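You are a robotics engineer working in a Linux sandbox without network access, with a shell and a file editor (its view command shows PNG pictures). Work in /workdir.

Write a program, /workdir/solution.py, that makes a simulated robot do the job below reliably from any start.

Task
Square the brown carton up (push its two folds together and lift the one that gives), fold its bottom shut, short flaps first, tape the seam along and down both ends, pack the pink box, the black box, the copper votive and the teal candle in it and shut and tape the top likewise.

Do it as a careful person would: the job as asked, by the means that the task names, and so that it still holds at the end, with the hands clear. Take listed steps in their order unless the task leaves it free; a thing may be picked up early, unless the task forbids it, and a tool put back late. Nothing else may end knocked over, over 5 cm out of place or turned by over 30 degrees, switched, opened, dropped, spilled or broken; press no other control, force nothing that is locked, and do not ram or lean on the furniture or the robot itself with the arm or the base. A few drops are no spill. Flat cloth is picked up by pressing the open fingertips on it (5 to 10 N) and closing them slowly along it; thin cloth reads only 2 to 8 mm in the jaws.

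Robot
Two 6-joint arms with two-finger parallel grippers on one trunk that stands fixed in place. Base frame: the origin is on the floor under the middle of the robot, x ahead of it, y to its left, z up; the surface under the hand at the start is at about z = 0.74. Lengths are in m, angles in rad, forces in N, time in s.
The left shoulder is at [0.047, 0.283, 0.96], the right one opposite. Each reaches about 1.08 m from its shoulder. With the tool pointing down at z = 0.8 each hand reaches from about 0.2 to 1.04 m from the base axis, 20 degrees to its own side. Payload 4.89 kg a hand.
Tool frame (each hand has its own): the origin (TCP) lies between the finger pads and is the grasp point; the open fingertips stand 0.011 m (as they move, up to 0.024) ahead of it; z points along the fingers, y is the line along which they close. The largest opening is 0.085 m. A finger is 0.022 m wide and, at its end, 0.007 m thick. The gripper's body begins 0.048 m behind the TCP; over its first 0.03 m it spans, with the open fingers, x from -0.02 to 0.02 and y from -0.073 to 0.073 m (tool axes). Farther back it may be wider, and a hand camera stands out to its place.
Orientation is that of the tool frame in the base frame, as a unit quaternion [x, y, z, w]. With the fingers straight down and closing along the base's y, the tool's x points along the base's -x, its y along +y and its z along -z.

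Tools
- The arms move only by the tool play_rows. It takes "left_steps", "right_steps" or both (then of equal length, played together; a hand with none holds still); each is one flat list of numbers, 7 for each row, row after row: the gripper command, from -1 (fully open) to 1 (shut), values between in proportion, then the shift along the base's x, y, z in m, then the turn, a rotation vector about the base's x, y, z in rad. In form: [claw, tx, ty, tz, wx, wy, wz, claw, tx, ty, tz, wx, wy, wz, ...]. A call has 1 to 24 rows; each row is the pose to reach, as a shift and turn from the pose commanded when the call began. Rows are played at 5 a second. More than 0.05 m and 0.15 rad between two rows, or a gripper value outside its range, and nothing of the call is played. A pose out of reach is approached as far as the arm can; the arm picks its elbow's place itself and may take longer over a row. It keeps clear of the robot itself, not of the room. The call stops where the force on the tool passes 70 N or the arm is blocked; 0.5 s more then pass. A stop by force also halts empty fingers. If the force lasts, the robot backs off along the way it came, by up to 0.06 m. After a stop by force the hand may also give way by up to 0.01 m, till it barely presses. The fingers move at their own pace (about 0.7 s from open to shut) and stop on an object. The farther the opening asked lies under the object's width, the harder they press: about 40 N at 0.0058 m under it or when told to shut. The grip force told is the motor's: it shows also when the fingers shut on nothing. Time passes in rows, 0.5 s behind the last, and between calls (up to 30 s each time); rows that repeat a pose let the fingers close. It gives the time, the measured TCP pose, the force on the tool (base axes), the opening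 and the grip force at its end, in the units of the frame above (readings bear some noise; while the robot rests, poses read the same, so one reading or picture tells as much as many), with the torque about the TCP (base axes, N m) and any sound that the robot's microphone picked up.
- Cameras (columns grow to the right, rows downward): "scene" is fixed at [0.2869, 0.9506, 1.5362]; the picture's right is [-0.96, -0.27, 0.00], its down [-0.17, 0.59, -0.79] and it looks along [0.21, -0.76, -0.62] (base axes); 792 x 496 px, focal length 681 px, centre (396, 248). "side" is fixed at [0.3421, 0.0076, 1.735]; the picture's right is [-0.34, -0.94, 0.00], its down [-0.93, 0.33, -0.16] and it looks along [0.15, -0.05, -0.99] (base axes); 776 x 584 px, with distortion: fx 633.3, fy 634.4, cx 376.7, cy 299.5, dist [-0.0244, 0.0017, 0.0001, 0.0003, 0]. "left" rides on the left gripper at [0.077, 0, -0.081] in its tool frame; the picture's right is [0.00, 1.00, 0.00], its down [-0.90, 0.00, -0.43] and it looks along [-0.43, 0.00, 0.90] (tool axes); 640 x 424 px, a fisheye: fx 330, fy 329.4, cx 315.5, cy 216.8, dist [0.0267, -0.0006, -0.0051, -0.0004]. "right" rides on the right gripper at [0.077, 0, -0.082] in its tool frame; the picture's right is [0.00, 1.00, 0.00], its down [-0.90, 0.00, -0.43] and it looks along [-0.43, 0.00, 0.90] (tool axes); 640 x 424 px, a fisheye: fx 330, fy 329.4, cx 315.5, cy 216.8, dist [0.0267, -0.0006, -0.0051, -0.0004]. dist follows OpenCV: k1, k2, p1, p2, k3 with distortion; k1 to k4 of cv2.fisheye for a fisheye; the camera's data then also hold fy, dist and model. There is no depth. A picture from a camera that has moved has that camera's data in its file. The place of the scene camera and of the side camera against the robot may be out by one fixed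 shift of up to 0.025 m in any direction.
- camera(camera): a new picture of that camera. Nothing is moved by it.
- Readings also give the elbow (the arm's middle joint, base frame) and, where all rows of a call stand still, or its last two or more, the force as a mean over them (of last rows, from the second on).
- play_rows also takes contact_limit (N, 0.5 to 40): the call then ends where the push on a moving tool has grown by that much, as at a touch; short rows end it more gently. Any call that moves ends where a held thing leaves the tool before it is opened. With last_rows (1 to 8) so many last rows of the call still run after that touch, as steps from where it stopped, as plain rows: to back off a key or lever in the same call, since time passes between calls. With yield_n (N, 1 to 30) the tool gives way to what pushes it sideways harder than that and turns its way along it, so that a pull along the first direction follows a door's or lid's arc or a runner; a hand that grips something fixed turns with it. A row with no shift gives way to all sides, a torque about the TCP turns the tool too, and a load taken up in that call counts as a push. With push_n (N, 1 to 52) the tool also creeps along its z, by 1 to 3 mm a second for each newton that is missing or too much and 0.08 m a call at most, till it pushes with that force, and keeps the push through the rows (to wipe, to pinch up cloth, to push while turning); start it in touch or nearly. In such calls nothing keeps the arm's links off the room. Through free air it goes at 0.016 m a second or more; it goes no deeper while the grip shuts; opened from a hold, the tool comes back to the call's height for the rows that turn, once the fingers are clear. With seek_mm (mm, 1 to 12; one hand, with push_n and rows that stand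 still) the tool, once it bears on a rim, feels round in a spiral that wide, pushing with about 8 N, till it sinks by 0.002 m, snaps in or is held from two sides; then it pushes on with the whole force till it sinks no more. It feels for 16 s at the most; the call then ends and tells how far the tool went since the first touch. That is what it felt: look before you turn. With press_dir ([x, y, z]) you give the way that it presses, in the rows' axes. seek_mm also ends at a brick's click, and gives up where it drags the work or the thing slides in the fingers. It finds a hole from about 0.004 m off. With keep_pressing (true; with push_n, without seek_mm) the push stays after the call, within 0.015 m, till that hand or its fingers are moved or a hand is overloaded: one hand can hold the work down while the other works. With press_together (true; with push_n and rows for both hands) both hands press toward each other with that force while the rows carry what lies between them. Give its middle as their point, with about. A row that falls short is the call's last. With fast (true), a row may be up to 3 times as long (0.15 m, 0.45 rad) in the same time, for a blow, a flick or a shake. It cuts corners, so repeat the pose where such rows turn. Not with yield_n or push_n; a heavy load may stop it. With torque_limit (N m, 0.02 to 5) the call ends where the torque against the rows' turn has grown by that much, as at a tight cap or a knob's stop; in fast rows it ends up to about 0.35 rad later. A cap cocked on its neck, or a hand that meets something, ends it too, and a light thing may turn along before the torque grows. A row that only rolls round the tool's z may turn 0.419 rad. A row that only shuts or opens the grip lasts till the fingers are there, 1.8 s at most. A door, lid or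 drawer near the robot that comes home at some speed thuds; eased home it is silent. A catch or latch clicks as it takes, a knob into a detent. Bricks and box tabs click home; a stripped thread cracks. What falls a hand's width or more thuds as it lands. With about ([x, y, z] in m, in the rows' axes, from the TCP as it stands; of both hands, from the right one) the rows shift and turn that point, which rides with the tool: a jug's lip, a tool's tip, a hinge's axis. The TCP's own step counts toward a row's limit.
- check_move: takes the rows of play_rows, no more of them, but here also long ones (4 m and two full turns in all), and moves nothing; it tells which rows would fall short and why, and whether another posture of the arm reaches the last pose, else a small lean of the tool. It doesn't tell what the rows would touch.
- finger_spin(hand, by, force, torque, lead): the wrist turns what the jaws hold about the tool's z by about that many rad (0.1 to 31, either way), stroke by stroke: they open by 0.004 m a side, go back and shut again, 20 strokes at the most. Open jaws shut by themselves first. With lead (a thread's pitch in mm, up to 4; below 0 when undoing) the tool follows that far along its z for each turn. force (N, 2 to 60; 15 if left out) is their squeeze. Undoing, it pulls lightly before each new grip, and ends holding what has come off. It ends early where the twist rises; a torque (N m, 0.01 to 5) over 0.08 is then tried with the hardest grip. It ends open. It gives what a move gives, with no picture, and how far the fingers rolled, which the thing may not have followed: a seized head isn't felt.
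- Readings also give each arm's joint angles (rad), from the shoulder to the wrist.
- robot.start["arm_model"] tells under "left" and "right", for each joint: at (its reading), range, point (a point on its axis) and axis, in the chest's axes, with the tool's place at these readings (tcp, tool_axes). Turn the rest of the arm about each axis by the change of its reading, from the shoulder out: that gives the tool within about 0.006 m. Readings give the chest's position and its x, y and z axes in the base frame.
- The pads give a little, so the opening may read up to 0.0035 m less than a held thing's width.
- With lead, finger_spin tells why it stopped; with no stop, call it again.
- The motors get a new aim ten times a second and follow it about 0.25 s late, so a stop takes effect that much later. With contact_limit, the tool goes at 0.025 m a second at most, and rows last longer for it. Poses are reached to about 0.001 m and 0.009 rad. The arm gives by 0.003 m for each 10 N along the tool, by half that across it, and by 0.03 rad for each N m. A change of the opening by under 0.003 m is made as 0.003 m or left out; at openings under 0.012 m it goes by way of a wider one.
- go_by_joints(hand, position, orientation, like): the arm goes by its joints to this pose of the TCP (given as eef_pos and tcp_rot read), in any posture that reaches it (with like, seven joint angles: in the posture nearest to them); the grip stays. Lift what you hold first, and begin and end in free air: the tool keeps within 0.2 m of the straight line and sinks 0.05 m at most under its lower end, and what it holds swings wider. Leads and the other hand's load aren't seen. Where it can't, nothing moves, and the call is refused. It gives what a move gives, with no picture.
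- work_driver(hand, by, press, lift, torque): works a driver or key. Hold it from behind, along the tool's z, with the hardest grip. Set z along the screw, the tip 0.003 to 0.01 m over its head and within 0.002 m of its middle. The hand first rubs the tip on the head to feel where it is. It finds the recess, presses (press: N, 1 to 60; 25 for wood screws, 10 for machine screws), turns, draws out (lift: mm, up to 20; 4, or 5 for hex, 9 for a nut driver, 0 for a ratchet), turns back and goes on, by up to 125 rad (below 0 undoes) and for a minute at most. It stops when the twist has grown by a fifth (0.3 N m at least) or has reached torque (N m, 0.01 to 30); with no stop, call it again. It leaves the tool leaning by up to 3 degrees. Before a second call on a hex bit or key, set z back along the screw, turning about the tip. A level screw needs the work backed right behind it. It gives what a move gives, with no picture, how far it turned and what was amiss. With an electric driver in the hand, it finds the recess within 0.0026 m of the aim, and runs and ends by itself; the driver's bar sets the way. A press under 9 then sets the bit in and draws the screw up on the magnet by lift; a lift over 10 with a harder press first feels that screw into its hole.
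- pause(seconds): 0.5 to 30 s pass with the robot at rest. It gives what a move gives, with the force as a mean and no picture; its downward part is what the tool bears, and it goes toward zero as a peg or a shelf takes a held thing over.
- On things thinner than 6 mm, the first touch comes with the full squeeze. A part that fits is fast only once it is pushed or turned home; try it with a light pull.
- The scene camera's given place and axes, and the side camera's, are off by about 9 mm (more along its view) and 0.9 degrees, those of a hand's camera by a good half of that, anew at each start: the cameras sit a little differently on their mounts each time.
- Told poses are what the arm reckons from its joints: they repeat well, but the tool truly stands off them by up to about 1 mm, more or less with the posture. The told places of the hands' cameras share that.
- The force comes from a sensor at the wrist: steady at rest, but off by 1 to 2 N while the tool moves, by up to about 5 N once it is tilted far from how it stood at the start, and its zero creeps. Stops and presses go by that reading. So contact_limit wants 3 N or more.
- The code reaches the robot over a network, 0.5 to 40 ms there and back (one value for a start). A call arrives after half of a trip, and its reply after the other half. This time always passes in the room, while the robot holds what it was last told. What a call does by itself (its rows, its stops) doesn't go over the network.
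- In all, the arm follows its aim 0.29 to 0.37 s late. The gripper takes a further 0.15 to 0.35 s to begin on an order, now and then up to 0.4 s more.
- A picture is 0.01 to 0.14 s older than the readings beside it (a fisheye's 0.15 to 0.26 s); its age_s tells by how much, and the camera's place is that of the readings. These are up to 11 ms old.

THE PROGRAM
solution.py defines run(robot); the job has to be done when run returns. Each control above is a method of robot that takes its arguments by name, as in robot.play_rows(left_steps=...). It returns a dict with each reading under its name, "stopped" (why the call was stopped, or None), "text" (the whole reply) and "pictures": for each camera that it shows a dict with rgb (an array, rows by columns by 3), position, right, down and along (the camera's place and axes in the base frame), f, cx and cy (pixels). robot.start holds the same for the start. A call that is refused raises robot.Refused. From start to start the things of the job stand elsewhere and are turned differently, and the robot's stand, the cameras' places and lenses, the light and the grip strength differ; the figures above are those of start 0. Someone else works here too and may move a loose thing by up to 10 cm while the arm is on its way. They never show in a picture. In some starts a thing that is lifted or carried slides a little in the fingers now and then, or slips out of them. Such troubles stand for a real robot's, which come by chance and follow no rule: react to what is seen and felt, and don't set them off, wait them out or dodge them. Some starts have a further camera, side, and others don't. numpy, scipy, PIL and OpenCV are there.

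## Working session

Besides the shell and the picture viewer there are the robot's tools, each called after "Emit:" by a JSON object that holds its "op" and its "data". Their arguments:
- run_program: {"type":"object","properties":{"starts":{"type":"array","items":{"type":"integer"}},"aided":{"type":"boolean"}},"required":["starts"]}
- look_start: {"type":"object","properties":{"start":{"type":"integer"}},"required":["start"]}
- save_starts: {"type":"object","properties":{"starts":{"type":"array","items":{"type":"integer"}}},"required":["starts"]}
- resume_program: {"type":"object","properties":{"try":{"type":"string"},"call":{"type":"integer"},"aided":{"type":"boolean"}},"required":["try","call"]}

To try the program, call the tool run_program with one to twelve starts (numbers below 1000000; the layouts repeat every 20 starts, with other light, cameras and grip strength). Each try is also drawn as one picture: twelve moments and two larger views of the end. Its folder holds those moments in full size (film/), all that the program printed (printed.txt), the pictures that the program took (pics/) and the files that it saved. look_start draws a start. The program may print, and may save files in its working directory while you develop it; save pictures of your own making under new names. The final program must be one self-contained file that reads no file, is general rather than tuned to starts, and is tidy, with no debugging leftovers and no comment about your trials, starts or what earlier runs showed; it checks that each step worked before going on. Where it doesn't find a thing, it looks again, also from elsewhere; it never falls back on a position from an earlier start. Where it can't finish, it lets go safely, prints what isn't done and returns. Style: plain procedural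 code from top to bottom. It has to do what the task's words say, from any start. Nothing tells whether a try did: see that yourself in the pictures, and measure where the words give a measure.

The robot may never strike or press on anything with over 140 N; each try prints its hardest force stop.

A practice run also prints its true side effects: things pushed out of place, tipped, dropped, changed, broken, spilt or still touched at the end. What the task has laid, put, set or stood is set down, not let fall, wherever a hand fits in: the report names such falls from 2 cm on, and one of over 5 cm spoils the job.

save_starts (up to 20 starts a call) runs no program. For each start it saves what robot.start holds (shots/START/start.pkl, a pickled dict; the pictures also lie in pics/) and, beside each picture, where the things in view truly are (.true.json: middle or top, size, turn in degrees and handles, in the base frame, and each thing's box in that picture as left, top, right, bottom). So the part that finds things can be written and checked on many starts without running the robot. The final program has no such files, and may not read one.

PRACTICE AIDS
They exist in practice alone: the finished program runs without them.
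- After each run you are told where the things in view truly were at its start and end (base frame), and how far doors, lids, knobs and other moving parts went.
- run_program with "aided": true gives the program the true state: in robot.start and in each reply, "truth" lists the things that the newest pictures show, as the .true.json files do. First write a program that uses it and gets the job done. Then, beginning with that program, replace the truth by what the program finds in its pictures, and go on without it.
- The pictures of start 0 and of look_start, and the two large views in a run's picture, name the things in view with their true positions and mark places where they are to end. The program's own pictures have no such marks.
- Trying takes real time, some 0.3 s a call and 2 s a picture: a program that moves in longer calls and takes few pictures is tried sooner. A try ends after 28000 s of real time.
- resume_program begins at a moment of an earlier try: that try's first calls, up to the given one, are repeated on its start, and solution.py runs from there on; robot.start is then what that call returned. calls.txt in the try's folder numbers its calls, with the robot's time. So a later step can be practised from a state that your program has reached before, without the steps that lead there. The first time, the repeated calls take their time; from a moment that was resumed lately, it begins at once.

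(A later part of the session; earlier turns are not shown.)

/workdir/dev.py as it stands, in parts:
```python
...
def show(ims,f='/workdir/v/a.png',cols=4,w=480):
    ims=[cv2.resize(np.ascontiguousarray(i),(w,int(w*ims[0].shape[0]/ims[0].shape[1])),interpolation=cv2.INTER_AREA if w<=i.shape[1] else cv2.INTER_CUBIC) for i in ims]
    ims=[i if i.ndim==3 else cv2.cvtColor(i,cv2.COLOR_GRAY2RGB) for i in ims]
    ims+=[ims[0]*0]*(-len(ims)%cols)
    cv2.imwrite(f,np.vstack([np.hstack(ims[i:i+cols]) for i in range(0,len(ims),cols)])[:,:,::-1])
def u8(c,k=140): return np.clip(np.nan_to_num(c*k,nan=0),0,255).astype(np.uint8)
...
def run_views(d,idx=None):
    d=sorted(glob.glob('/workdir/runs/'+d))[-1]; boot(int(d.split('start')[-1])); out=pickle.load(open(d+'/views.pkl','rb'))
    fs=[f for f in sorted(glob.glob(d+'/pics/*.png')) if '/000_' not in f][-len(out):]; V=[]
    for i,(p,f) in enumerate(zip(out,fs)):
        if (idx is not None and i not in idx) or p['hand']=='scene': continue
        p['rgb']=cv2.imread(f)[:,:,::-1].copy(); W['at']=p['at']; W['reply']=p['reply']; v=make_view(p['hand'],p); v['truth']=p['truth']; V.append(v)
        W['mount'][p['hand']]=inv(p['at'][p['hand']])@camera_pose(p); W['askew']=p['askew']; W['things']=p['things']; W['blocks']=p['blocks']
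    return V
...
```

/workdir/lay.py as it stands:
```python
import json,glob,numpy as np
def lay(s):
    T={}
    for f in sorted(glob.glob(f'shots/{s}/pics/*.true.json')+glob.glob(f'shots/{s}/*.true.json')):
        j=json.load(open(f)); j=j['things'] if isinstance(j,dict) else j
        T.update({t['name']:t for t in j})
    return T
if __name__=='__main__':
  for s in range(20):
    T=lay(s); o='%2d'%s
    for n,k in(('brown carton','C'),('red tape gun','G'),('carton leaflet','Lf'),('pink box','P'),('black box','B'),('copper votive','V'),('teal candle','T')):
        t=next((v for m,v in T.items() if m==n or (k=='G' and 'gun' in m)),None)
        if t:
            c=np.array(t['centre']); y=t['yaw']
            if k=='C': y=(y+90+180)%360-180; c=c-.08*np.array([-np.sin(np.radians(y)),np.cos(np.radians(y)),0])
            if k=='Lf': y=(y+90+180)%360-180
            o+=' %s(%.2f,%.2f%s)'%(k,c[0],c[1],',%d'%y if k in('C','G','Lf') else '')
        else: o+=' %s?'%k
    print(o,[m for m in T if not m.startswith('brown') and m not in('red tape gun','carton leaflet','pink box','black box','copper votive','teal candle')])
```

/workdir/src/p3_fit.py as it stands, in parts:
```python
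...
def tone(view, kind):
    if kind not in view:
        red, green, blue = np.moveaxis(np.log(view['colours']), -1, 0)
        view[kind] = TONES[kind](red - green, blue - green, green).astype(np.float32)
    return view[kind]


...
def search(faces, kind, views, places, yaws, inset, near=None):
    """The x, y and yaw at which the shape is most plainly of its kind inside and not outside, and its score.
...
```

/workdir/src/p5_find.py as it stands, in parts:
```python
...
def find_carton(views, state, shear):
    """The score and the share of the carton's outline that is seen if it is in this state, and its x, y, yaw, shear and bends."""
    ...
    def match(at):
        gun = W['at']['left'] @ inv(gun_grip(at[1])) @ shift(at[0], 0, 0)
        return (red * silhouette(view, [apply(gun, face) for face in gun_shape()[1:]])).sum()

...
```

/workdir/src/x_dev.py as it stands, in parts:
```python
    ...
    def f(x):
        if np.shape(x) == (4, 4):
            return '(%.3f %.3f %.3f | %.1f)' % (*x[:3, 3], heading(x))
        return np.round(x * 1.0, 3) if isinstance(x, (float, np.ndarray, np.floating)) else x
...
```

```bash
cd /workdir && sed -n 300,570p src/p7_job.py
```

```text
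# ---------------------------------------------------------------- shutting and taping

def fold_flaps(hinge):
    """Fold the short flaps, then the long ones; the right hand ends holding all of them down."""
    frame = W['things']['carton']
    splay = max(0, -W['bends'].min())
    short, left, right = short_flaps_path(hinge, splay), left_flap_path(hinge, splay), right_flap_path(hinge, splay)
    straddle = [frame @ T for T in straddle_path(hinge)]
    travel(*[frame @ T for T in short[0]], left_gap=0, right_gap=0)
    must(move(*both(frame, short[1:2]), step=0.025), 'going to the short flaps')
    must(move(*both(frame, short[2:]), step=0.01, hold=2), 'folding the short flaps')
    must(move(right=[frame @ short[i][1] for i in (-3, -5)], step=0.02), 'leaving the near flap')
    W['grip']['right'] = WIDE
    must(move(right=[up(0.02) @ W['aim']['right'], up(0.02) @ straddle[0], straddle[0]], step=0.02, hold=2), 'opening over the near flap')
    must(move(right=straddle[1:], step=0.01, hold=2), 'holding the short flaps')
    must(move(left=nudged('left', 0.04 * frame[:3, 0] + 0.07 * Z)), 'leaving the far flap')
    travel(left=frame @ left[0])
    must(move(left=frame @ left[1], step=0.025, hold=2), 'going to the left flap')
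    tare = force('left')
    must(move(left=[frame @ T for T in left[2:] + [up(-0.006) @ left[-1]]], step=0.01, hold=2), 'folding the left flap')
    must(move(right=nudged('right', 0.11 * Z), step=0.03, hold=2), 'leaving the short flaps')
    bear('left', -Z, 20, tare)
    travel(right=frame @ right[0], right_gap=0.06)
    must(move(right=frame @ right[1], step=0.025, hold=2), 'going to the right flap')
    W['tare'] = force('right')
    must(move(right=[frame @ T for T in right[2:] + [up(-0.006) @ right[-1]]], step=0.01, hold=2), 'folding the right flap')
    must(move(left=nudged('left', 0.05 * frame[:3, 1] + 0.08 * Z), step=0.03, hold=2), 'leaving the left flap')
    state = 'bottom shut' if hinge == BOTTOM_UP else 'top shut'
    place_carton(state, frame)
    if not see_carton(state, hands=['left']):
        raise Stuck('the flaps are not shut')


def holds_gun():
    return gripping('left') and 0.015 < opening('left') < 0.035


def drag_gun():
    """Press on the gun where it lies too near something to be gripped, and draw it away."""
    hand, way = choose_drag()
    trace('drag', hand, way)
    travel(left=up(0.06) @ hand, left_gap=0)
    must(move(left=up(0.015) @ hand, hold=2), 'going to the tape gun')
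    tare = force('left')
    move(left=up(-0.008) @ hand, contact_limit=6)
    bear('left', -Z, 12, tare)
    move(left=nudged('left', way), step=0.008, hold=1)
    must(move(left=nudged('left', 0.06 * Z)), 'leaving the tape gun')
    place_thing('gun', shift(way) @ W['things']['gun'])
    find_again('gun')


def fetch_gun():
    """Lift the gun. Its handle rises first in a loose grip, so that the head hangs lower than it is to be for taping."""
    for _ in range(8):
        slant = gun_slant(W['things']['gun'])
        trace('gun slant', slant, gun_room(W['things']['gun'][None], slant))
        if gun_room(W['things']['gun'][None], slant)[0] <= 0:
            drag_gun()
            continue
        travel(left=up(0.05) @ W['things']['gun'] @ gun_grip(slant) @ up(-0.06), left_gap=0.06)
        if not still_there('gun'):
            continue
        hand = W['things']['gun'] @ gun_grip(slant)
        move(left=hand @ up(-0.045), hold=1)
        if not move(left=hand, contact_limit=7):
            grip(left=0.0195)
            W['load']['left'] = gun_load(GUN_LEAN, GUN_SAG)
            if holds_gun():
                move(left=up(0.2 * sin(GUN_LEAN + 5 - slant)) @ hand, step=0.01, hold=2)
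                grip(left=0)
            if holds_gun() and not move(left=up(0.17) @ hand, step=0.02, hold=1) and holds_gun():
                del W['blocks']['gun']
                return
            del W['load']['left']
        grip(left=0.06)
        withdraw('left')
    raise Stuck('the tape gun could not be picked up')


def return_gun():
    """Lay the gun down where it was taken from; if it has slipped, find it and see to that."""
    home = W['things']['gun']
    for _ in range(3):
        hand = home @ gun_grip(gun_slant(home))
        W['load']['left'] = gun_load(GUN_LEAN, GUN_SAG)
        if holds_gun() and bring('left', up(0.17) @ hand, 'gun'):
            slide = gun_slide()
            trace('slide', slide)
            nearer = home @ shift(-max(slide - 0.016, 0), 0, 0)
            hand = nearer @ gun_grip(gun_slant(nearer))
            move(left=[up(0.17) @ hand, up(0.025) @ hand], step=0.015, hold=2)
        laid = holds_gun()
        if laid:
            move(left=up(-0.002) @ hand, contact_limit=8)
        del W['load']['left']
        grip(left=0.06)
        withdraw('left')
        if laid:
            return place_thing('gun', home)
        find_again('gun', W['lost'] @ inv(gun_grip(GUN_LEAN)))
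        if same_place(W['things']['gun'], home, 3):
            return
        fetch_gun()
    raise Stuck('the tape gun could not be put back')


def true_gun(hinge):
    """Push the gun's head against the carton's left wall, which turns it in the fingers to a known lean."""
    frame = W['things']['carton']
    travel(left=frame @ truing_pose(hinge, 0.07))
    must(move(left=frame @ truing_pose(hinge, 0), step=0.01, hold=2), 'truing the tape gun')
    must(move(left=frame @ up(0.06) @ truing_pose(hinge, 0.025), step=0.025), 'leaving the wall')
    W['load']['left'] = gun_load(GUN_LEAN)


def hold_beside_seam(hinge):
    """The right hand gives the seam free and holds the carton down beside it."""
    frame = W['things']['carton']
    W['grip']['right'] = 0.066
    lifted = nudged('right', 0.04 * Z)
    must(move(right=[lifted, shift(-0.11 * frame[:3, 1]) @ lifted]), 'leaving the seam')
    W['grip']['right'] = 0
    must(move(right=up(0.03) @ frame @ side_hold(hinge), hold=2), 'going to the side')
    note(W['reply'], ['right'])
    W['tare'] = force('right')
    must(move(right=up(-0.003) @ frame @ side_hold(hinge), step=0.008, hold=2), 'holding the carton')


def lay_tape(hinge):
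    """Roll the tape up the near end, along the seam and down the far end, and cut it.

    Returns whether the tape was heard to run on each of the three, and to part only at the blade."""
    frame = W['things']['carton']
    ahead = frame[:3, 0]

    def roll(*points, step=0.006):
        must(move(left=[frame @ taping_pose(hinge, *point) for point in points], step=step, hold=2), 'taping')

    def ran(rips):
        whole = heard('rip') >= rips and not heard('snap') and holds_gun()
        trace('tape heard', heard('rip'), heard('snap'), whole)
        W['heard'] = []
        return whole

    def press_on_wall(x, z, pitch, way):
        roll((x, z, pitch), step=0.012)
        tare = force('left')
        x += way * bear('left', way * ahead, 2.6, tare, 0.024, 800)
        for twist in (2, 3.5, 5.5, 8, 11):
            roll((x, z, pitch, way * twist))
            if way * (tare - force('left')) @ ahead > 6:
                break
        trace('wall', x, twist, way * (tare - force('left')) @ ahead)
        return x, way * twist

    travel(left=frame @ taping_pose(hinge, -0.145, 0.01, 15))
    near, twist = press_on_wall(-0.133, -0.047 if hinge == BOTTOM_UP else -0.044, 15, 1)
    roll((near, -0.028, 15, twist))
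    W['heard'] = []
    roll((near, 0.004, 15, twist), (near, 0.012, 14, 1), (near + 0.003, 0.02, 10), (near + 0.011, 0.027, 4), (near + 0.023, 0.027, 0))
    if not ran(1):
        return False
    tare = force('left')
    roll((near + 0.023, 0.019, 0))
    top = 0.019 - bear('left', -Z, 8, tare, 0.016)
    beyond = near + 0.238 + top
    for x, pitch, sink in ((-0.07, -3, 0), (-0.04, -5, 0), (0.02, -5, 0), (0.06, -20, 0.001), (0.075, -35, 0.0025), (0.09, -50, 0.0025)):
        top -= sink
        roll((x, top, pitch), step=0.008)
        if x == -0.04 and W['grip']['right'] > 0:
            if not ran(1):
                return False
            hold_beside_seam(hinge)
        if (tare - force('left')) @ ahead > 5:
            return False
        top -= bear('left', -Z, 8, tare, 0.004, 2500 + 28 * pitch)
    roll((beyond, top, -50))
    if not ran(3):
        return False
    far, twist = press_on_wall(beyond, top - 0.01, -50, -1)
    whole = ran(0)
    roll((far, top - 0.064, -50, twist))
    trace('near, top, beyond, far', near, top, beyond, far)
    whole = whole and heard('rip') > 0
    W['heard'] = []
    for depth, pitch in ((0.064, -42), (0.06, -38), (0.054, -34), (0.046, -29)):
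        roll((far, top - depth, pitch, twist))
        if heard('snap'):
            break
    roll((far, top - depth, pitch))
    return whole and heard('snap') > 0


def clear_gun():
    """Take the gun's head off the carton, whichever face it is on."""
    frame = W['things']['carton']
    x = apply(inv(frame) @ W['aim']['left'] @ inv(gun_grip(GUN_LEAN)), ROLLER)[0]
    out = frame[:3, 0] * np.sign(x) * (abs(x) > 0.1)
    must(move(left=[nudged('left', 0.03 * out + 0.01 * Z), nudged('left', 0.045 * out + 0.085 * Z)], step=0.015), 'leaving the tape')


def tape_seam(hinge):
    state = 'bottom shut' if hinge == BOTTOM_UP else 'top shut'
    for _ in range(4):
        fetch_gun()
        bear('right', -Z, 12 if W['grip']['right'] > 0 else 18, W['tare'])
        try:
            true_gun(hinge)
            whole = gun_slide() < 0.022 and lay_tape(hinge)
        except Stuck:
            if holds_gun():
                raise
            whole = False
        clear_gun()
        if whole:
            withdraw('right')
        return_gun()
        if whole and see_carton(state, state.replace('shut', 'sprung')) == state:
            return
        if whole or not see_carton(state, hands=['left']):
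            break
    raise Stuck('the tape does not hold')


# ---------------------------------------------------------------- packing

def splay_flaps():
    frame = W['things']['carton']
    for out in (X, Y):
        path = splay_path(out)
        travel(*[frame @ T for T in path[0]], left_gap=0, right_gap=0)
        must(move(*both(frame, path[1:2]), step=0.02), 'going between the flaps')
        must(move(*both(frame, path[2:]), step=0.01, hold=2), 'bending the flaps out')
        must(move(*both(frame, path[4:1:-2] + path[:1]), step=0.02), 'leaving the flaps')
    place_carton('splayed', frame)
    if not see_carton('splayed'):
        raise Stuck('the open carton is not to be found')


def pack(name):
    for _ in range(6):
        if not pick_up(name):
            if not set_aside(name) and not set_aside(nearest_good(name)):
                break
            continue
        result = put_down(W['things']['carton'] @ packed_pose(name), 0.21)
        if result == 'blocked' and see_carton('splayed', hands=['left']):
            result = put_down(W['things']['carton'] @ packed_pose(name), 0.21)
        if result == 'down':
            del W['blocks'][name]
            return
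        if result == 'blocked':
            break
        find_again(name, W['lost'])
    raise Stuck('the %s could not be packed' % name)


def pack_goods():
    W['work'] = W['work at the station']
    for name in GOODS:
        pack(name)
    if not see_carton('splayed'):
        raise Stuck('the packed carton is not to be found')
```

```bash
cd /workdir && ls; ls runs 2>/dev/null | tail -15; cat lg; cat dev.py; cat t_u.py
```

```text
__pycache__
a_cm.py
a_cm2.py
a_cm3.py
a_cm4.py
a_cm5.py
cam.py
dev.py
e1.py
e2.py
e3.py
e_cm.py
e_cm2.py
e_d.py
e_g.py
e_t.py
e_w.py
e_w2.py
e_walls.py
e_x.py
e_y.py
e_z.py
ed.py
ed1.py
ev
flaps.py
gf.py
gun.py
kin.py
last.py
lay.py
leaf.py
lg
lib.py
mk
mont.py
mv.py
mv2.py
off.py
par
pics
plan_pic.py
pp2.py
pp3.py
rect.py
rect2.py
rect3.py
rect4.py
rect5.py
rg.py
runs
shots
sl.py
solution.py
src
start0
sub.py
summ.py
t1.py
t10.py
t11.py
t2.py
t3.py
t3b.py
t3c.py
t4.py
t5.py
t6.py
t7.py
t8.py
t9.py
t_b.py
t_g.py
t_s.py
t_u.py
t_v.py
tl
v
055_start129
055_start131
055_start132
055_start133
055_start140
056_start115
056_start116
056_start119
056_start131
056_start141
056_start142
056_start143
056_start144
056_start146
056_start150
#!/usr/bin/env python3
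"""lg RUN [FIRST [LAST]] [-q]: compact log"""
import sys,glob,re
a=[x for x in sys.argv[1:] if x[0]!='-']; q='-q' in sys.argv
d=sorted(glob.glob('/workdir/runs/'+a[0]))[-1]; lo=int(a[1]) if len(a)>1 else 0; hi=int(a[2]) if len(a)>2 else (lo if len(a)>1 else 99)
k=-1; out=[]; last={}; lt=None
for l in open(d+'/log.txt'):
    l=l.rstrip()
    m=re.search(r'===== (\d+)',l)
    if m: k=int(m[1])
    if not lo<=k<=hi or l.startswith(('    ~','  File "/nix')) or l.strip().startswith(('~','^')): continue
    l=re.sub(r'; the commanded pose.*| \(the readings.*','',l).replace('the force on the tool changed by as much as was asked','TOUCH').replace('stopped in row','@').replace(', ',',')
    l=re.sub(r'stops so far[^|]*\|?','',l); l=re.sub(r' +',' ',l)
    if ' . l[' in l:
        if q and '@' not in l and 'heard' not in l: continue
        for h in 'lr':
            m=re.search(h+r'\[([^]]*)\] F\[([^]]*)\] o(\d+)(g\d+)?',l); p=list(map(float,(m[1]+','+m[2]+','+m[3]).split(',')))
            if h in last and max(abs(x-y) for x,y in zip(p,last[h]))<1.6: l=l.replace(m[0],'')
            else: last[h]=p; l=l.replace(m[0],'%s[%s] F%s o%s'%(h,m[1],','.join('%d'%round(x) for x in p[3:6]),m[3]+(m[4] or '')))
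        out.append(re.sub(r' +',' ',l.replace(' . ',' '))[:200])
    elif ' pic ' in l:
        t=l.split('TRUE')[1] if 'TRUE' in l else ''
        t=re.sub(r' (bw|rw)=\d+| \w[tb]f=0(?= |$)','',t)
        if 'scene' in l:
            if t!=lt and out: out[-1]+=' >>'+t
        elif t!=lt or not q: out.append(' '.join(l.split()[:4])+(t if t!=lt else ''))
        lt=t
    elif 'gun off' in l: out[-1]+=' G'+re.sub(r'.*gun off|twist |lean |\[[^]]*\]$','',l)
    else: out.append(l[:200])
print('\n'.join(out))
import pickle,glob,time,json,os,sys
exec(''.join(open(f).read() for f in sorted(glob.glob('/workdir/src/p[0-9]*.py'))))
from lay import lay
class R: pass
def boot(s):
    W.clear(); r=R(); r.start=pickle.load(open(f'/workdir/shots/{s%20}/start.pkl','rb')); start_up(r)
    W['mount']={h:inv(W['at'][h])@camera_pose(r.start['pictures'][h]) for h in HANDS}
    W['askew']={h:np.eye(4) for h in HANDS}
    return r
def survey_views(s):
    if s>9: V=run_views('023_start%d'%s,range(8)); W['things']={}; W['askew']={h:np.eye(4) for h in HANDS}; W['blocks']={k:W['blocks'][k] for k in ('bench','mast','head') if k in W['blocks']}; return V,lay(s)
    boot(s); d=sorted(glob.glob(f'/workdir/runs/02[23]_start{s}'))[-1]; out=pickle.load(open(d+'/views.pkl','rb'))
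    fs=[f for f in sorted(glob.glob(d+'/pics/*.png')) if '/000_' not in f]; V=[]; T=lay(s%20)
    for p,f in zip(out,fs):
        p['rgb']=cv2.imread(f)[:,:,::-1].copy(); W['at']=p['at']; V.append(make_view(p['hand'],p))
        W['mount'][p['hand']]=inv(p['at'][p['hand']])@camera_pose(p)
        t=p['truth']; T.update({x['name']:x for x in (t['things'] if isinstance(t,dict) else t)})
    return V,T
def show(ims,f='/workdir/v/a.png',cols=4,w=480):
    ims=[cv2.resize(np.ascontiguousarray(i),(w,int(w*ims[0].shape[0]/ims[0].shape[1])),interpolation=cv2.INTER_AREA if w<=i.shape[1] else cv2.INTER_CUBIC) for i in ims]
    ims=[i if i.ndim==3 else cv2.cvtColor(i,cv2.COLOR_GRAY2RGB) for i in ims]
    ims+=[ims[0]*0]*(-len(ims)%cols)
    cv2.imwrite(f,np.vstack([np.hstack(ims[i:i+cols]) for i in range(0,len(ims),cols)])[:,:,::-1])
def u8(c,k=140): return np.clip(np.nan_to_num(c*k,nan=0),0,255).astype(np.uint8)
np.set_printoptions(suppress=True,precision=4,linewidth=200)
def draw(v,faces,im=None,col=(0,255,0)):
    im=u8(v['colours']) if im is None else im
    for f in faces:
        b=np.linspace(f,np.roll(f,-1,0),8,axis=1).reshape(-1,3); cv2.polylines(im,[np.round(project(v,b)*16).astype(np.int32)],True,col,1,cv2.LINE_AA,4)
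    return im
def crop(im,uv,r): return cv2.getRectSubPix(im,(2*r,2*r),tuple(map(float,np.clip(uv,0,[639,423]))))
ar=np.arange
def truth_world(s):
    boot(s)
    for n,T in pickle.load(open('/workdir/v/world%d.pkl'%s,'rb')).items(): place_thing(n,T)
    W['gun home']=W['things']['gun']
def xy(T): return '(%.3f %.3f %.0f)'%(T[0,3],T[1,3],heading(T))

def trace(*a): print('   ',*[np.round(x,3) if isinstance(x,(float,np.ndarray,np.floating)) else x for x in a])
def run_views(d,idx=None):
    d=sorted(glob.glob('/workdir/runs/'+d))[-1]; boot(int(d.split('start')[-1])); out=pickle.load(open(d+'/views.pkl','rb'))
    fs=[f for f in sorted(glob.glob(d+'/pics/*.png')) if '/000_' not in f][-len(out):]; V=[]
    for i,(p,f) in enumerate(zip(out,fs)):
        if (idx is not None and i not in idx) or p['hand']=='scene': continue
        p['rgb']=cv2.imread(f)[:,:,::-1].copy(); W['at']=p['at']; W['reply']=p['reply']; v=make_view(p['hand'],p); v['truth']=p['truth']; V.append(v)
        W['mount'][p['hand']]=inv(p['at'][p['hand']])@camera_pose(p); W['askew']=p['askew']; W['things']=p['things']; W['blocks']=p['blocks']
    return V
def state(d,k):
    d=sorted(glob.glob('/workdir/runs/'+d))[-1]; W.update(pickle.load(open(d+'/state.pkl','rb'))[k])

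def why(frame,legs,blocks):
    for k,(poses,gaps,loads) in enumerate(legs):
        q={h:solve_joints(h,frame@T) for h,T in poses.items()}; b={h:arm_balls(h,q[h],gaps[h],loads.get(h)) for h in q}; d={}
        for h in q:
            lo,hi=W['limits'][h]; sl=np.minimum(q[h]-lo,hi-q[h]).min(0)*.3
            d[h[0]+'j%d'%np.nan_to_num(sl,nan=-1).argmin()]=np.nan_to_num(sl,nan=-1).min()
            d[h[0]+'own']=np.minimum(pair_gap(b[h][...,:5,:],b[h][...,18:,:]),pair_gap(b[h][...,9:17,:],b[h][...,23:,:])+.015).min()
            d[h[0]+'table']=(b[h][...,2]-b[h][...,3]).min()-TABLE+.025
            for n in blocks: d[h[0]+':'+n[:7]]=ball_gap(b[h],[W['blocks'][n]]).min()
        if len(q)==2: d['pair']=pair_gap(b['left'],b['right']).min()
        print('   leg',k,' '.join('%s=%.0f'%(n,v*1000) for n,v in sorted(d.items(),key=lambda x:np.nan_to_num(x[1],nan=-1))[:3] if not v>=.035))
def why2(s,*fr,lim=15):
  import io,contextlib
  truth_world(s); bl=[n for n in W['blocks'] if n!='carton' and n not in GOODS]
  for f in fr:
    F=flat_pose(*f); b=io.StringIO()
    with contextlib.redirect_stdout(b):
        why(F,taping_legs(UPRIGHT)+taping_legs(BOTTOM_UP),[n for n in bl if n!='gun']); why(F,closing_legs(UPRIGHT,25)+closing_legs(BOTTOM_UP,0)+packing_legs()+tumble_legs(32)+tumble_legs(45),bl)
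    names='tU2 tU1 tUt tB2 tB1 tBt cU0 cU1 cU2 cB0 cB1 cB2 spX spY p0 p1 p2 p3 t32b t32a t45b t45a'.split()
    bad=lambda l:[x for x in l.replace(' =','=').split()[2:] if '=' in x and float(x.split('=')[1])<lim]
    print(' ',f,'table %.3f'%table_room(F[None],.11,.085)[0],' | '.join(n+' '+' '.join(bad(l)) for n,l in zip(names,b.getvalue().split('\n')) if bad(l)))
exec(open('dev.py').read())
boot(0); L=W['limits']; print(np.degrees(L['left']).round())
import re
for d in sorted(glob.glob('runs/0[45][0-9]_start*')):
    if not os.path.exists(d+'/state.pkl'): continue
    S=pickle.load(open(d+'/state.pkl','rb'))
    if 2 not in S or 0 not in S or d<'runs/053' or 'carton' not in S[2]['things']: continue
    W.update(S[2]); W['limits']=L; lying=W['things']['carton']; off=inv(W['things']['flat']@SQUARED)@lying
    r=[upend_room(lying,W['station'],s,obstacles('carton',*GOODS))[0] for s in (45,55,65)]
    print(d[5:].replace('_start','/'),'%d,%d,%d'%(*(off[:2,3]*1000),heading(off)),'s%d'%W['shear'],'r%d'%(max(r)*1000),end=' | ')
```

```bash
cd /workdir && ./lg 056_start116 1 2 | cut -c1-190 | tail -50; echo; ./lg 056_start144 1 | cut -c1-190 | tail -22
```

```text
 99.1 l[373,117,762] F1,16,19 o56g5 r[352,-102,921] F-2,-2,37 o54g12
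 100.7 l[378,173,792] F0,-2,0 o50 r[352,-100,922] F-1,0,4 o49 @ 3 (left hand): the held thing left the tool
 102.1 l[383,232,906] F0,-2,0 o50 r[352,-100,923] F-3,0,6 o49g2
 105.4 r[359,-16,850] F-1,-1,1 o48
 108.7 r[348,-128,897] F-1,0,0 o48
 109.7 l[384,242,976] F0,-2,0 o50 r[347,-138,966] F-1,0,0 o48
 115.3 l[295,83,1129] F0,0,0 o50 r[295,-137,1127] F0,0,0 o48
115.3 pic 15 left [0.368,0.051,0.742] -95.0 0 lw=72
115.3 pic 16 right
 115.3 lying [ 0.363 0.033 -5.996 12.669 1.122 -0.869 0.261 13.73 ] 0.32 0.66
 115.3 lying [ 0.36 0.028 -5.533 19.012 14.925 3.427 -0.833 17.641] 0.382 0.61
 115.3 ===== 2 stand it on end
 115.3 centre -0.055
 119.6 l[378,213,850] F0,-2,0 o0 
 123.0 l[375,184,790] F0,-2,1 o0 
 126.3 l[369,118,790] F0,-1,2 o0 
 127.3 l[374,168,849] F0,-2,1 o0 
 130.8 l[292,84,1128] F0,-1,-1 o0 r[292,-137,1130] F-1,0,0 o48
130.8 pic 17 left [0.365,0.014,0.742] -95.0 0 lw=51
130.8 pic 18 right
 130.8 lying [ 0.352 -0.077 -4.681 3.56 14.054 -12.436 2.256 20.212] 0.272 0.527
 130.8 lying [ 0.359 -0.019 -5.523 21.24 -0.551 -12.291 -0.125 17.226] 0.33 0.548
 136.5 l[148,11,992] F-2,-1,2 o46 r[189,-135,1056] F1,-1,0 o46
 139.9 l[210,80,869] F-2,0,1 o46 r[190,-134,869] F1,-1,-1 o46
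 143.3 l[258,93,824] F-2,1,1 o46 r[237,-119,823] F1,-1,-1 o46
 145.3 l[257,93,824] F-2,0,1 o0 r[237,-119,823] F0,-1,-1 o0
 147.4 l[257,93,824] F-2,0,1 o30 r[237,-119,823] F1,-1,-1 o30
 148.7 l[208,98,874] F-2,1,0 o30 r[187,-115,873] F1,-1,-1 o30
 154.5 l[296,91,1129] F0,0,-1 o30 r[296,-128,1129] F-1,0,-1 o30
154.5 pic 19 left [0.379,0.011,0.742] -94.0 0 lbf=1 lw=41
154.5 pic 20 right
 154.5 sleeve [ 0.371 -0.071 -54.399 -3.501 -0.285 4.131 -5.778 -3.473] 0.377 0.353
 154.5 lying [ 0.37 -0.064 -3.698 24.125 -0.86 16.496 -1.503 17.688] 0.329 0.549
 154.5 lying [ 0.371 -0.05 -3.733 31.738 0.415 16.856 -2.323 17.714] 0.439 0.562
 160.5 l[215,32,865] F-2,0,1 o46 r[218,-153,887] F1,0,-1 o46 right hand out of reach,approached as far as the arm can: row 17 (row 17: the arm would meet the robot's body; short by 0.04 m an
 161.4 right hand out of reach,approached as far as the arm can: row 1 (row 1: the arm would meet the robot's body; short by 0.039 m and 0.087 rad)
 162.3 right hand out of reach,approached as far as the arm can: row 1 (row 1: the arm would meet the robot's body; short by 0.039 m and 0.087 rad)
 162.3 Traceback (most recent call last):
 File "solution.py",line 2072,in run
 step()
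 File "solution.py",line 1656,in stand_on_end
 travel(*[frames[0] @ T for T in pinch_pair(slant,0.065,W['shear'])],left_gap=0.046,right_gap=0.046)
 File "solution.py",line 377,in travel
 must(stop,'on the way')
 File "solution.py",line 189,in must
 raise Stuck('%s: %s' % (doing,stop))
<run_path>.Stuck: on the way: out of reach

 166.1 r[217,-154,968] F1,-1,-2 o46
 170.0 l[214,32,946] F-2,0,1 o46 

47.5 pic 11 right
 47.5 flat [ 0.385 0.074 -3.587] 0.699 0.71
 49.6 l[397,276,763] F0,0,1 o50 r[372,-129,769] F0,0,1 o50
 51.5 l[398,270,763] F2,27,2 o50 r[373,-123,769] F-1,-29,4 o50
 53.4 l[397,266,763] F1,31,2 o50 r[372,-123,802] F-1,-28,5 o50
 59.2 l[389,124,762] F1,20,20 o52g6 r[376,-97,920] F-1,-2,36 o53g11
 60.8 l[392,182,800] F0,0,0 o50 r[376,-96,921] F0,0,3 o50 @ 3 (left hand): the held thing left the tool
 62.3 l[395,238,905] F0,0,0 o50 
 65.9 r[383,-13,878] F0,-2,6 o50 @ 13 (right hand): the force on the tool passed its limit at 70 N
 65.9 Traceback (most recent call last):
 File "solution.py",line 2072,in run
 step()
 File "solution.py",line 1606,in square_up
 bent = bend_walls(flat,142)
 File "solution.py",line 1587,in bend_walls
 must(move(right=arc(angles,0 * angles)[1],step=0.025),'bending the walls over')
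 File "solution.py",line 189,in must
 raise Stuck('%s: %s' % (doing,stop))
<run_path>.Stuck: bending the walls over: @ 13 (right hand): the force on the tool passed its limit at 70 N
 >> [0.386,-0.008,0.742] -94.0 0 lw=135
 69.8 r[382,-14,958] F0,0,0 o50 
 73.7 l[394,238,986] F-1,0,0 o50  >> [0.386,0.013,0.742] -97.0 0 lw=80
```

```bash
cd /workdir && ./lg 056_start131 5 5 | cut -c1-190 | head -50; python3 t_u.py
```

```text
 414.1 ===== 5 turn it upright
 419.0 l[634,310,1055] F-1,0,-1 o60 r[580,-119,1009] F0,0,1 o60
 423.1 l[427,111,934] F0,0,-2 o60 r[445,-158,934] F0,0,1 o60
 424.9 l[428,93,874] F-1,-1,-2 o60 r[444,-140,874] F-1,0,2 o60
 426.6 l[429,81,874] F-1,5,-2 o60 r[444,-128,874] F-1,-6,1 o60
 431.2 l[482,84,910] F-1,5,-2 o60 r[482,-124,909] F1,-7,-2 o61
 433.3 l[481,84,854] F0,4,2 o61 r[482,-124,854] F0,-7,-1 o61
 435.4 l[481,133,934] F-2,0,-2 o60 r[481,-173,934] F0,0,-2 o60
 439.6 l[396,107,1114] F-1,0,-1 o60 r[422,-154,1069] F1,0,-1 o60
 443.5 l[376,90,1128] F0,0,0 o60 r[377,-129,1128] F0,0,1 o60
443.5 pic 33 left [0.479,0.062,0.849] -90.0 92 bbf=90 btf=1 fbf=90 ftf=1 lbf=89 rbf=89
443.5 pic 34 right
 443.5 bottom shut [ 0.459 0.051 -0.582 0.147 90. 90.093 90. 90. ] 0.24 0.276
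 443.5 on end [ 0.443 -0.019 0.455 5.723 90. 89.77 90. 90. ] 0.485 0.518
 448.9 l[477,235,1103] F0,0,0 o60 r[535,-222,1158] F0,0,2 o60
 452.9 l[465,116,913] F-1,0,-1 o60 r[467,-154,913] F0,0,0 o60
 454.8 l[465,98,852] F-1,-1,-1 o60 r[468,-135,853] F0,0,1 o60
 456.4 l[466,86,852] F-2,7,-2 o61g2 r[468,-123,854] F2,-7,1 o61
 461.0 l[444,85,882] F-3,7,0 o61g3 r[446,-124,882] F3,-8,-4 o61g3
 463.2 l[444,85,811] F-3,6,0 o61g2 r[444,-124,811] F2,-7,-4 o61g2
 465.3 l[444,133,891] F-1,0,-2 o60 r[444,-172,892] F0,-1,-3 o60
 469.6 l[391,109,1082] F-1,-1,-1 o60 r[414,-157,1038] F0,0,0 o60
 473.5 l[377,91,1128] F0,0,0 o60 r[378,-130,1129] F0,1,0 o60
473.5 pic 35 left [0.44,0.062,0.792] -2.0 90 bbf=90 btf=1 fbf=90 ftf=1 lbf=89 lw=87
473.5 pic 36 right
 473.5 on end [ 0.426 -0.017 0.011 -5.703 90. 84.299 90. 90. ] 0.385 0.522
 473.5 open [ 0.441 -0.02 -1.528 -1.843 2.919 2.561 12.664 2.927] 0.207 0.548
 478.8 l[509,108,1096] F-1,0,-2 o60 r[463,-129,1038] F0,1,1 o60
 482.2 l[449,118,913] F-1,-1,-2 o60 r[449,-152,913] F0,0,0 o60
 484.1 l[449,100,853] F-1,0,-2 o60 r[449,-134,853] F-1,1,1 o60
 485.7 l[450,87,853] F-1,6,-1 o60 r[450,-122,853] F0,-7,1 o60
 490.2 l[444,84,883] F-2,4,-1 o60 r[444,-125,882] F1,-5,-3 o60
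 492.4 l[444,83,812] F0,4,1 o60 r[445,-125,812] F2,-6,2 o61g2
 494.5 l[445,132,891] F-1,0,-2 o60 r[444,-173,891] F0,-1,-2 o60
 498.9 l[392,108,1082] F0,-1,0 o60 r[415,-157,1036] F1,-1,0 o60
 502.7 l[377,90,1128] F0,0,0 o60 r[377,-130,1129] F0,0,1 o60
502.7 pic 37 left [0.378,0.06,0.848] -88.0 88 bbf=90 btf=1 fbf=90 ftf=1 lbf=89 lw=87 rbf=89
502.7 pic 38 right
 502.7 on end [ 0.422 -0.025 1.284 -1.771 90. 89.944 90. 89.81 ] 0.454 0.504
 502.7 open [ 0.455 -0.003 -41.113 -6.888 -3.827 0.664 -4.742 -6.195] 0.167 0.206
 508.5 l[458,59,1093] F-1,-1,-2 o60 r[494,-145,1174] F0,0,1 o60
 512.4 l[442,111,912] F-1,-1,-1 o60 r[448,-159,913] F0,0,1 o60
 514.2 l[442,92,853] F-1,0,-1 o60 r[447,-142,852] F-1,0,1 o60
 515.9 l[443,80,853] F-1,5,-2 o60 r[446,-129,852] F-1,-6,2 o60
 520.4 l[445,84,882] F-1,5,-2 o60 r[444,-125,882] F0,-7,-2 o60
 522.6 l[444,84,811] F-1,4,-2 o60 r[443,-124,810] F0,-6,-2 o60
 524.7 l[444,133,891] F-1,0,-2 o60 r[444,-173,891] F1,-1,-2 o60
 529.1 l[392,109,1082] F0,-1,-1 o60 r[414,-157,1037] F1,0,0 o60
 532.9 l[377,90,1129] F0,-1,0 o60 r[377,-129,1128] F0,0,0 o60
532.9 pic 39 left [0.439,0.061,0.871] -178.0 90 bbf=90 btf=1 fbf=90 ftf=1 lbf=89 lw=87 rbf=89
[[-170.  -55.   15.  -66.   12. -175.]
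 [ 170.  112.  160.  273.  168.  175.]]
053/105 0,-17,0 s7 r27 | 053/107 13,-1,2 s8 r27 | 053/108 4,-6,0 s7 r13 | 053/113 -1,-15,-2 s5 r23 | 053/114 0,-14,0 s3 r25 | 053/115 3,-17,-1 s8 r31 | 053/116 4,5,0 s4 r14 | 053/117 2,-22,-1 s7 r28 | 053/118 1,-17,0 s5 r29 | 053/119 4,-15,0 s8 r19 | 054/122 0,-18,0 s5 r30 | 054/123 1,-16,0 s6 r28 | 054/124 -4,6,0 s8 r12 | 054/126 5,3,0 s8 r29 | 054/128 1,7,0 s7 r12 | 054/130 1,-21,0 s7 r31 | 055/108 2,6,0 s7 r10 | 055/114 -3,53,0 s14 r25 | 055/115 2,21,0 s11 r3 | 055/116 0,5,1 s10 r12 | 055/119 1,-20,0 s8 r17 | 055/129 0,-19,-1 s7 r35 | 055/131 5,-5,0 s8 r28 | 055/132 1,-4,0 s7 r33 | 055/133 1,24,0 s7 r18 | 055/140 3,-2,0 s9 r26 | 056/115 0,24,0 s6 r22 | 056/116 -3,54,0 s19 r-16 | 056/119 0,-25,0 s8 r15 | 056/131 -2,37,0 s23 r4 | 056/141 2,15,0 s15 r25 | 056/142 5,-4,0 s8 r31 | 056/143 2,-16,0 s5 r27 | 056/146 4,2,0 s6 r29 | 056/150 0,-16,0 s4 r29 | 
```

```bash
cd /workdir && cat > t_h.py <<'E'
import glob,re,sys
for d in sorted(sum([glob.glob('runs/%s_start*'%a) for a in sys.argv[1:]],[])):
    L=[l for l in open(d+'/log.txt')]
    try: i=next(k for k,l in enumerate(L) if (m:=re.search(r' l\[\d+, -?\d+, (\d+)\].* r\[\d+, -?\d+, (\d+)\] F\[([^]]*)\]',l)) and int(m[1])<775 and int(m[2])>880)
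    except StopIteration: continue
    F=lambda l,h:','.join('%d'%round(float(x)) for x in re.search(h+r'\[[^]]*\] F\[([^]]*)\]',l)[1].split(',')[1:])
    Z=lambda l:re.search(r' r\[\d+, -?\d+, (\d+)\]',l)[1]
    out=[F(L[i],' l')+'/'+F(L[i],' r')+' z'+Z(L[i])]
    for l in L[i+1:i+6]:
        if ' . l[' in l and int(Z(l))<960: out.append(F(l,' r')+('*' if 'left the' in l else '!' if 'stopped' in l else ''))
    t=next((l for l in L[i:] if 'TRUE' in l),'')
    print(d[5:].replace('_start','/'),' '.join(out),'|',' '.join(re.findall(r'[lb]w=\d+',t)))
E
python3 t_h.py 053 054 055 056
```

```text
053/105 16,18/-2,32 z921 -1,4* -1,5 -18,56 0,0* 0,0 | bw=98 lw=81
053/107 13,17/-2,33 z921 3,33 0,2* 0,1 | bw=98 lw=81
053/108 17,14/-3,31 z920 0,4* -1,5 -6,20 -1,0* 0,0 | bw=96 lw=83
053/113 24,22/-1,35 z921 -1,4* 0,5 -23,61 0,1* -1,1 | bw=95 lw=84
053/114 8,13/-1,34 z922 -1,4* -1,4 -14,59 0,0* 0,1 | bw=93 lw=86
053/115 22,20/-1,32 z920 0,3* -1,3 -18,56 0,0* 0,1 | bw=98 lw=81
053/116 18,22/-2,37 z921 0,6* -1,6 0,10 0,0* 0,1 | bw=95 lw=84
053/117 19,16/-1,31 z921 0,4* 0,5 -20,54 0,1* 0,1 | bw=97 lw=82
053/118 12,18/-2,34 z922 -2,3* -1,4 -19,60 -1,1* -1,1 | bw=95 lw=84
053/119 22,22/-2,34 z920 -1,4* -1,3 -22,59 0,-1* 0,0 | bw=98 lw=81
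054/122 16,18/-2,32 z921 0,3* 0,3 -17,54 0,0* 0,0 | bw=96 lw=83
054/123 17,11/0,30 z922 0,5* -1,3 -17,49 0,0* 0,0 | bw=95 lw=84
054/124 15,19/-2,33 z920 0,6* 0,5 -8,24 0,0* 0,0 | bw=98 lw=81
054/126 20,18/-2,36 z922 0,4* 0,6 -23,60 0,0* 0,1 | bw=98 lw=81
054/128 23,18/-3,36 z922 -1,4* 0,4 -21,59 -1,0* 0,0 | bw=96 lw=83
054/130 17,21/-2,31 z921 0,4* 1,3 -17,51 1,0* 0,0 | bw=97 lw=82
055/108 18,18/-1,31 z920 0,4* 0,6 -4,21 -1,0* 0,0 | bw=98 lw=81
055/114 10,11/-1,34 z921 0,4* -1,5 -1,1 0,1 | bw=107 lw=72
055/115 20,19/-1,30 z920 0,3* 0,3 -10,26 0,-1* 0,0 | bw=101 lw=78
055/116 19,23/-2,36 z921 3,36 -1,1* 0,0 | bw=100 lw=79
055/119 20,18/-2,33 z921 -1,3* -1,2 -19,58 0,0* 0,0 | bw=97 lw=82
055/129 13,10/-1,30 z921 -1,3* -1,3 -13,54 0,0* -1,0 | bw=98 lw=82
055/131 13,22/-3,32 z921 -1,5* -1,6 -5,18 -1,1* 0,1 | bw=91 lw=88
055/132 15,20/-2,29 z920 -1,4* -2,6 -11,35 0,0* -1,0 | bw=98 lw=81
055/133 20,18/-2,34 z921 0,3* 0,5 -5,12 0,0* 0,0 | bw=97 lw=82
055/140 19,13/-1,30 z920 -1,4* 0,5 -6,20 -1,1* -1,2 | bw=98 lw=81
056/115 15,18/-2,31 z920 0,3* 0,3 -5,13 0,-1* 0,0 | bw=97 lw=82
056/116 16,19/-2,37 z921 0,4* 0,6 -1,1 0,0 | bw=107 lw=72
056/119 16,19/-3,34 z920 -1,2* -1,4 -22,60 0,0* 0,1 | bw=97 lw=82
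056/131 14,19/-2,32 z921 -1,5* -1,5 -1,1 0,0 | bw=97 lw=82
056/141 15,20/0,30 z921 3,30 -1,0* -1,1 | bw=104 lw=75
056/142 14,19/-3,33 z921 -1,5* -1,6 -10,33 0,1* 0,1 | bw=91 lw=88
056/143 13,15/-2,28 z921 0,3* 0,4 -15,50 0,0* 0,0 | bw=95 lw=84
056/144 20,20/-2,36 z920 0,3* -1,3 -2,6! | bw=45 lw=135
056/146 20,19/-3,33 z921 -1,4* -1,4 -20,57 -1,0* -1,0 | bw=96 lw=83
056/150 18,21/-3,29 z921 -1,3* 0,4 -18,52 0,0* 0,0 | bw=94 lw=85
```

```bash
cd /workdir && cat > t_c.py <<'E'
import glob,re,sys
for d in sorted(sum([glob.glob('runs/%s_start*'%a) for a in sys.argv[1:]],[])):
    k=-1; out=[]
    for l in open(d+'/log.txt'):
        m=re.search(r'===== (\d+)',l)
        if m: k=int(m[1]); out.append('|')
        m=re.match(r' *[\d.]+ ([a-z ]+) \[.*\] ([-\d.]+) ([\d.]+)$',l.strip())
        if m and m[1] in ('lying','sleeve','bottom shut','on end','open','splayed','top shut','bottom sprung','top sprung') and k in (2,5,6): out.append('%s%d,%d'%(''.join(w[0] for w in m[1].split())+m[1][1],float(m[2])*100,float(m[3])*100))
    print(d[5:].replace('_start','/'),re.sub(r'(\| )+','| ',' '.join(out)+' '))
E
python3 t_c.py 055 056
cat > t_c2.py <<'E'
exec(open('dev.py').read())
V=run_views('056_start131',[35,36]); ims=[]
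for v in V: ims+=[v['raw'],u8(tone(v,'card'),255)]
show(ims,cols=2,w=560)
E
python3 t_c2.py
```

```text
055/108 | sl61,76 ly25,27 | bso32,52 oen66,69 oen32,42 op43,66 | sp24,47 sp34,52 | 
055/114 | sl44,69 ly26,27 | bso28,25 oen61,64 oen35,45 op41,58 | sp25,53 | 
055/115 | 
055/116 | sl32,34 ly30,50 
055/119 | sl52,69 ly27,28 | bso28,39 oen66,72 oen38,53 op43,63 | sp23,46 sp28,51 | 
055/129 | sl52,66 ly21,28 | bso24,20 oen57,60 oen32,52 op37,53 | sp29,45 sp29,57 | 
055/131 | sl35,54 ly22,30 | bso25,28 oen48,55 oen38,49 op19,53 oen38,38 op29,48 | sp26,50 sp29,48 | 
055/132 | sl50,64 ly25,23 | bso28,43 oen51,52 oen36,45 op25,50 oen40,31 op38,57 | sp27,43 sp29,54 | 
055/133 | sl49,74 ly28,29 | bso28,23 oen65,70 oen34,51 op43,65 | sp30,53 | 
055/140 | sl53,72 ly28,39 | bso31,24 oen66,64 oen39,40 op39,68 | sp35,53 | 
056/115 | sl56,72 ly24,27 ly26,20 | bso34,50 oen66,72 oen35,41 op42,60 | sp28,49 sp32,52 | 
056/116 | ly27,52 ly33,54 sl37,35 ly32,54 ly43,56 
056/119 | sl57,72 ly27,32 ly27,28 | bso29,39 oen65,71 oen36,50 op42,61 | sp26,46 sp29,50 | 
056/131 | sl23,49 ly23,27 ly26,23 sl47,56 ly19,44 ly28,32 | bso24,27 oen48,51 oen38,52 op20,54 oen45,50 op16,20 oen30,27 op20,23 oen38,32 op30,37 oen34,39 op30,45 | sp12,15 sp14,32 sp13,26 
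056/141 | sl44,71 ly29,35 ly30,24 | bso32,28 oen62,66 oen40,43 op33,60 | sp29,52 | 
056/142 | sl50,75 ly22,28 ly26,28 | bso32,46 oen69,66 oen37,52 op44,64 | sp31,51 | 
056/143 | sl41,59 ly16,24 ly20,23 | bso24,20 oen49,58 oen26,42 op31,51 | sp21,42 sp25,51 | 
056/144 | 
056/146 | sl50,66 ly28,31 ly27,41 | bso29,27 oen52,47 bso32,52 oen52,52 oen33,35 op28,48 oen38,42 op35,57 | sp28,47 sp30,50 | 
056/150 | sl46,62 ly28,33 ly27,32 | bso30,25 oen49,48 bso27,39 oen45,47 oen36,34 op29,51 | sp18,49 sp22,50 | 
```

View /workdir/v/a.png

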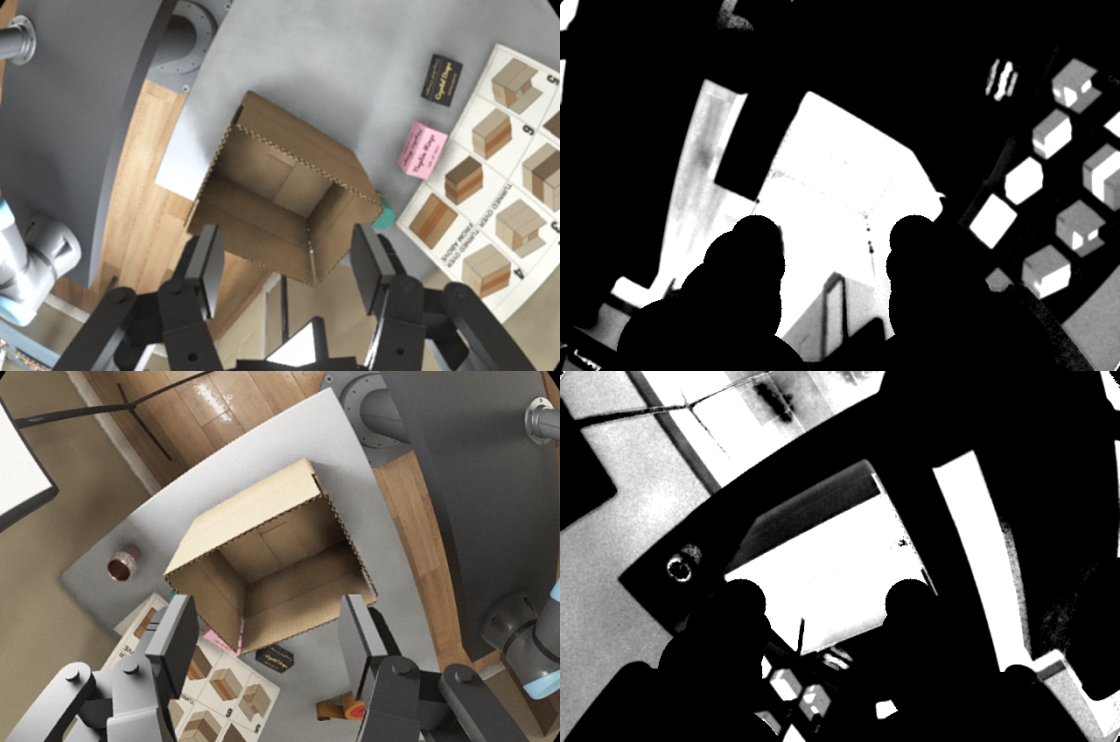

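```bash
cd /workdir && cat par; cat > b_c.py <<'E'
# cases for the carton fit: (dir, pic indices, step, true state)
import glob,re,pickle
C=[]
for d in sorted(glob.glob('runs/05[356]_start*')):
    k=-1; pics=[]; truth=None; seen=set()
    for l in open(d+'/log.txt'):
        m=re.search(r'===== (\d+)',l)
        if m: k=int(m[1])
        m=re.search(r' pic (\d+) (left|right)',l)
        if m:
            pics.append(int(m[1]))
            if 'TRUE' in l: truth=l
        m=re.match(r' *[\d.]+ ([a-z ]+) \[(.*)\] ([-\d.]+) ([\d.]+)$',l.strip())
        if m and m[1] in ('lying','sleeve','bottom shut','on end','open','splayed','top shut','bottom sprung','top sprung') and pics[-1] not in seen:
            seen.add(pics[-1]); z=float(re.search(r'TRUE \[[^,]*,[^,]*,([^]]*)\]',truth)[1]); f={a:int(b) for a,b in re.findall(r'(\w+)=(-?\d+)',truth)}
            if z<0.76: s='lying'
            elif z>0.86: s='bottom shut' if f['bbf']>75 else 'sleeve' if f['bbf']<20 else None
            elif z>0.82: s='on end'
            elif 0.785<z<0.8: s='top shut' if f['btf']>75 else 'splayed' if f['btf']<-10 else 'open' if f['btf']<15 else None
            else: s=None
            if s: C.append((d[5:],pics[-2:],k,s))
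pickle.dump(C,open('v/cases.pkl','wb'))
import collections; print(len(C),collections.Counter(c[3] for c in C))
E
python3 b_c.py; python3 - <<'E'
exec(open('/workdir/dev.py').read())
V=run_views('056_start131',[35,36]); v=V[1]
for uv in ((270,150),(250,180),(300,200),(200,330),(150,220)):
    c=np.log(v['colours'][uv[1],uv[0]]); print(uv,v['raw'][uv[1],uv[0]],c[0]-c[1],c[2]-c[1],c[1])
print(v['truth']['brown carton'])
t=time.time(); find_carton(V,'open',0); print(time.time()-t)
E
```

```text
#!/bin/bash
export OMP_NUM_THREADS=1 OPENBLAS_NUM_THREADS=1
(python3 $1 0 1 2 3 4 5 6 7 8 9 > v/o1.txt 2>&1 &  python3 $1 10 11 12 13 14 15 16 17 18 19 > v/o2.txt 2>&1; wait); cat v/o1.txt v/o2.txt
284 Counter({'bottom shut': 64, 'splayed': 60, 'top shut': 49, 'lying': 32, 'sleeve': 27, 'on end': 26, 'open': 26})
(270, 150) [243 232 204] 0.036954343 -0.09476119 0.60771865
(250, 180) [243 233 209] 0.028675437 -0.074156165 0.62323844
(300, 200) [116  95  71] 0.18735209 -0.25851208 -0.27686548
(200, 330) [44 42 38] nan nan nan
(150, 220) [153 148 140] 0.016616419 -0.019392386 0.16779284
{'name': 'brown carton', 'centre': [0.44, 0.062, 0.792], 'size': [0.21, 0.101, 0.004], 'yaw': -2.0, 'tilt': 90, 'foot_top_z': [0.742, 0.843]}
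    open [ 0.441 -0.02  -2.061 -2.374  2.912  2.312 13.29   3.268] 0.21 0.518
0.4611358642578125
```

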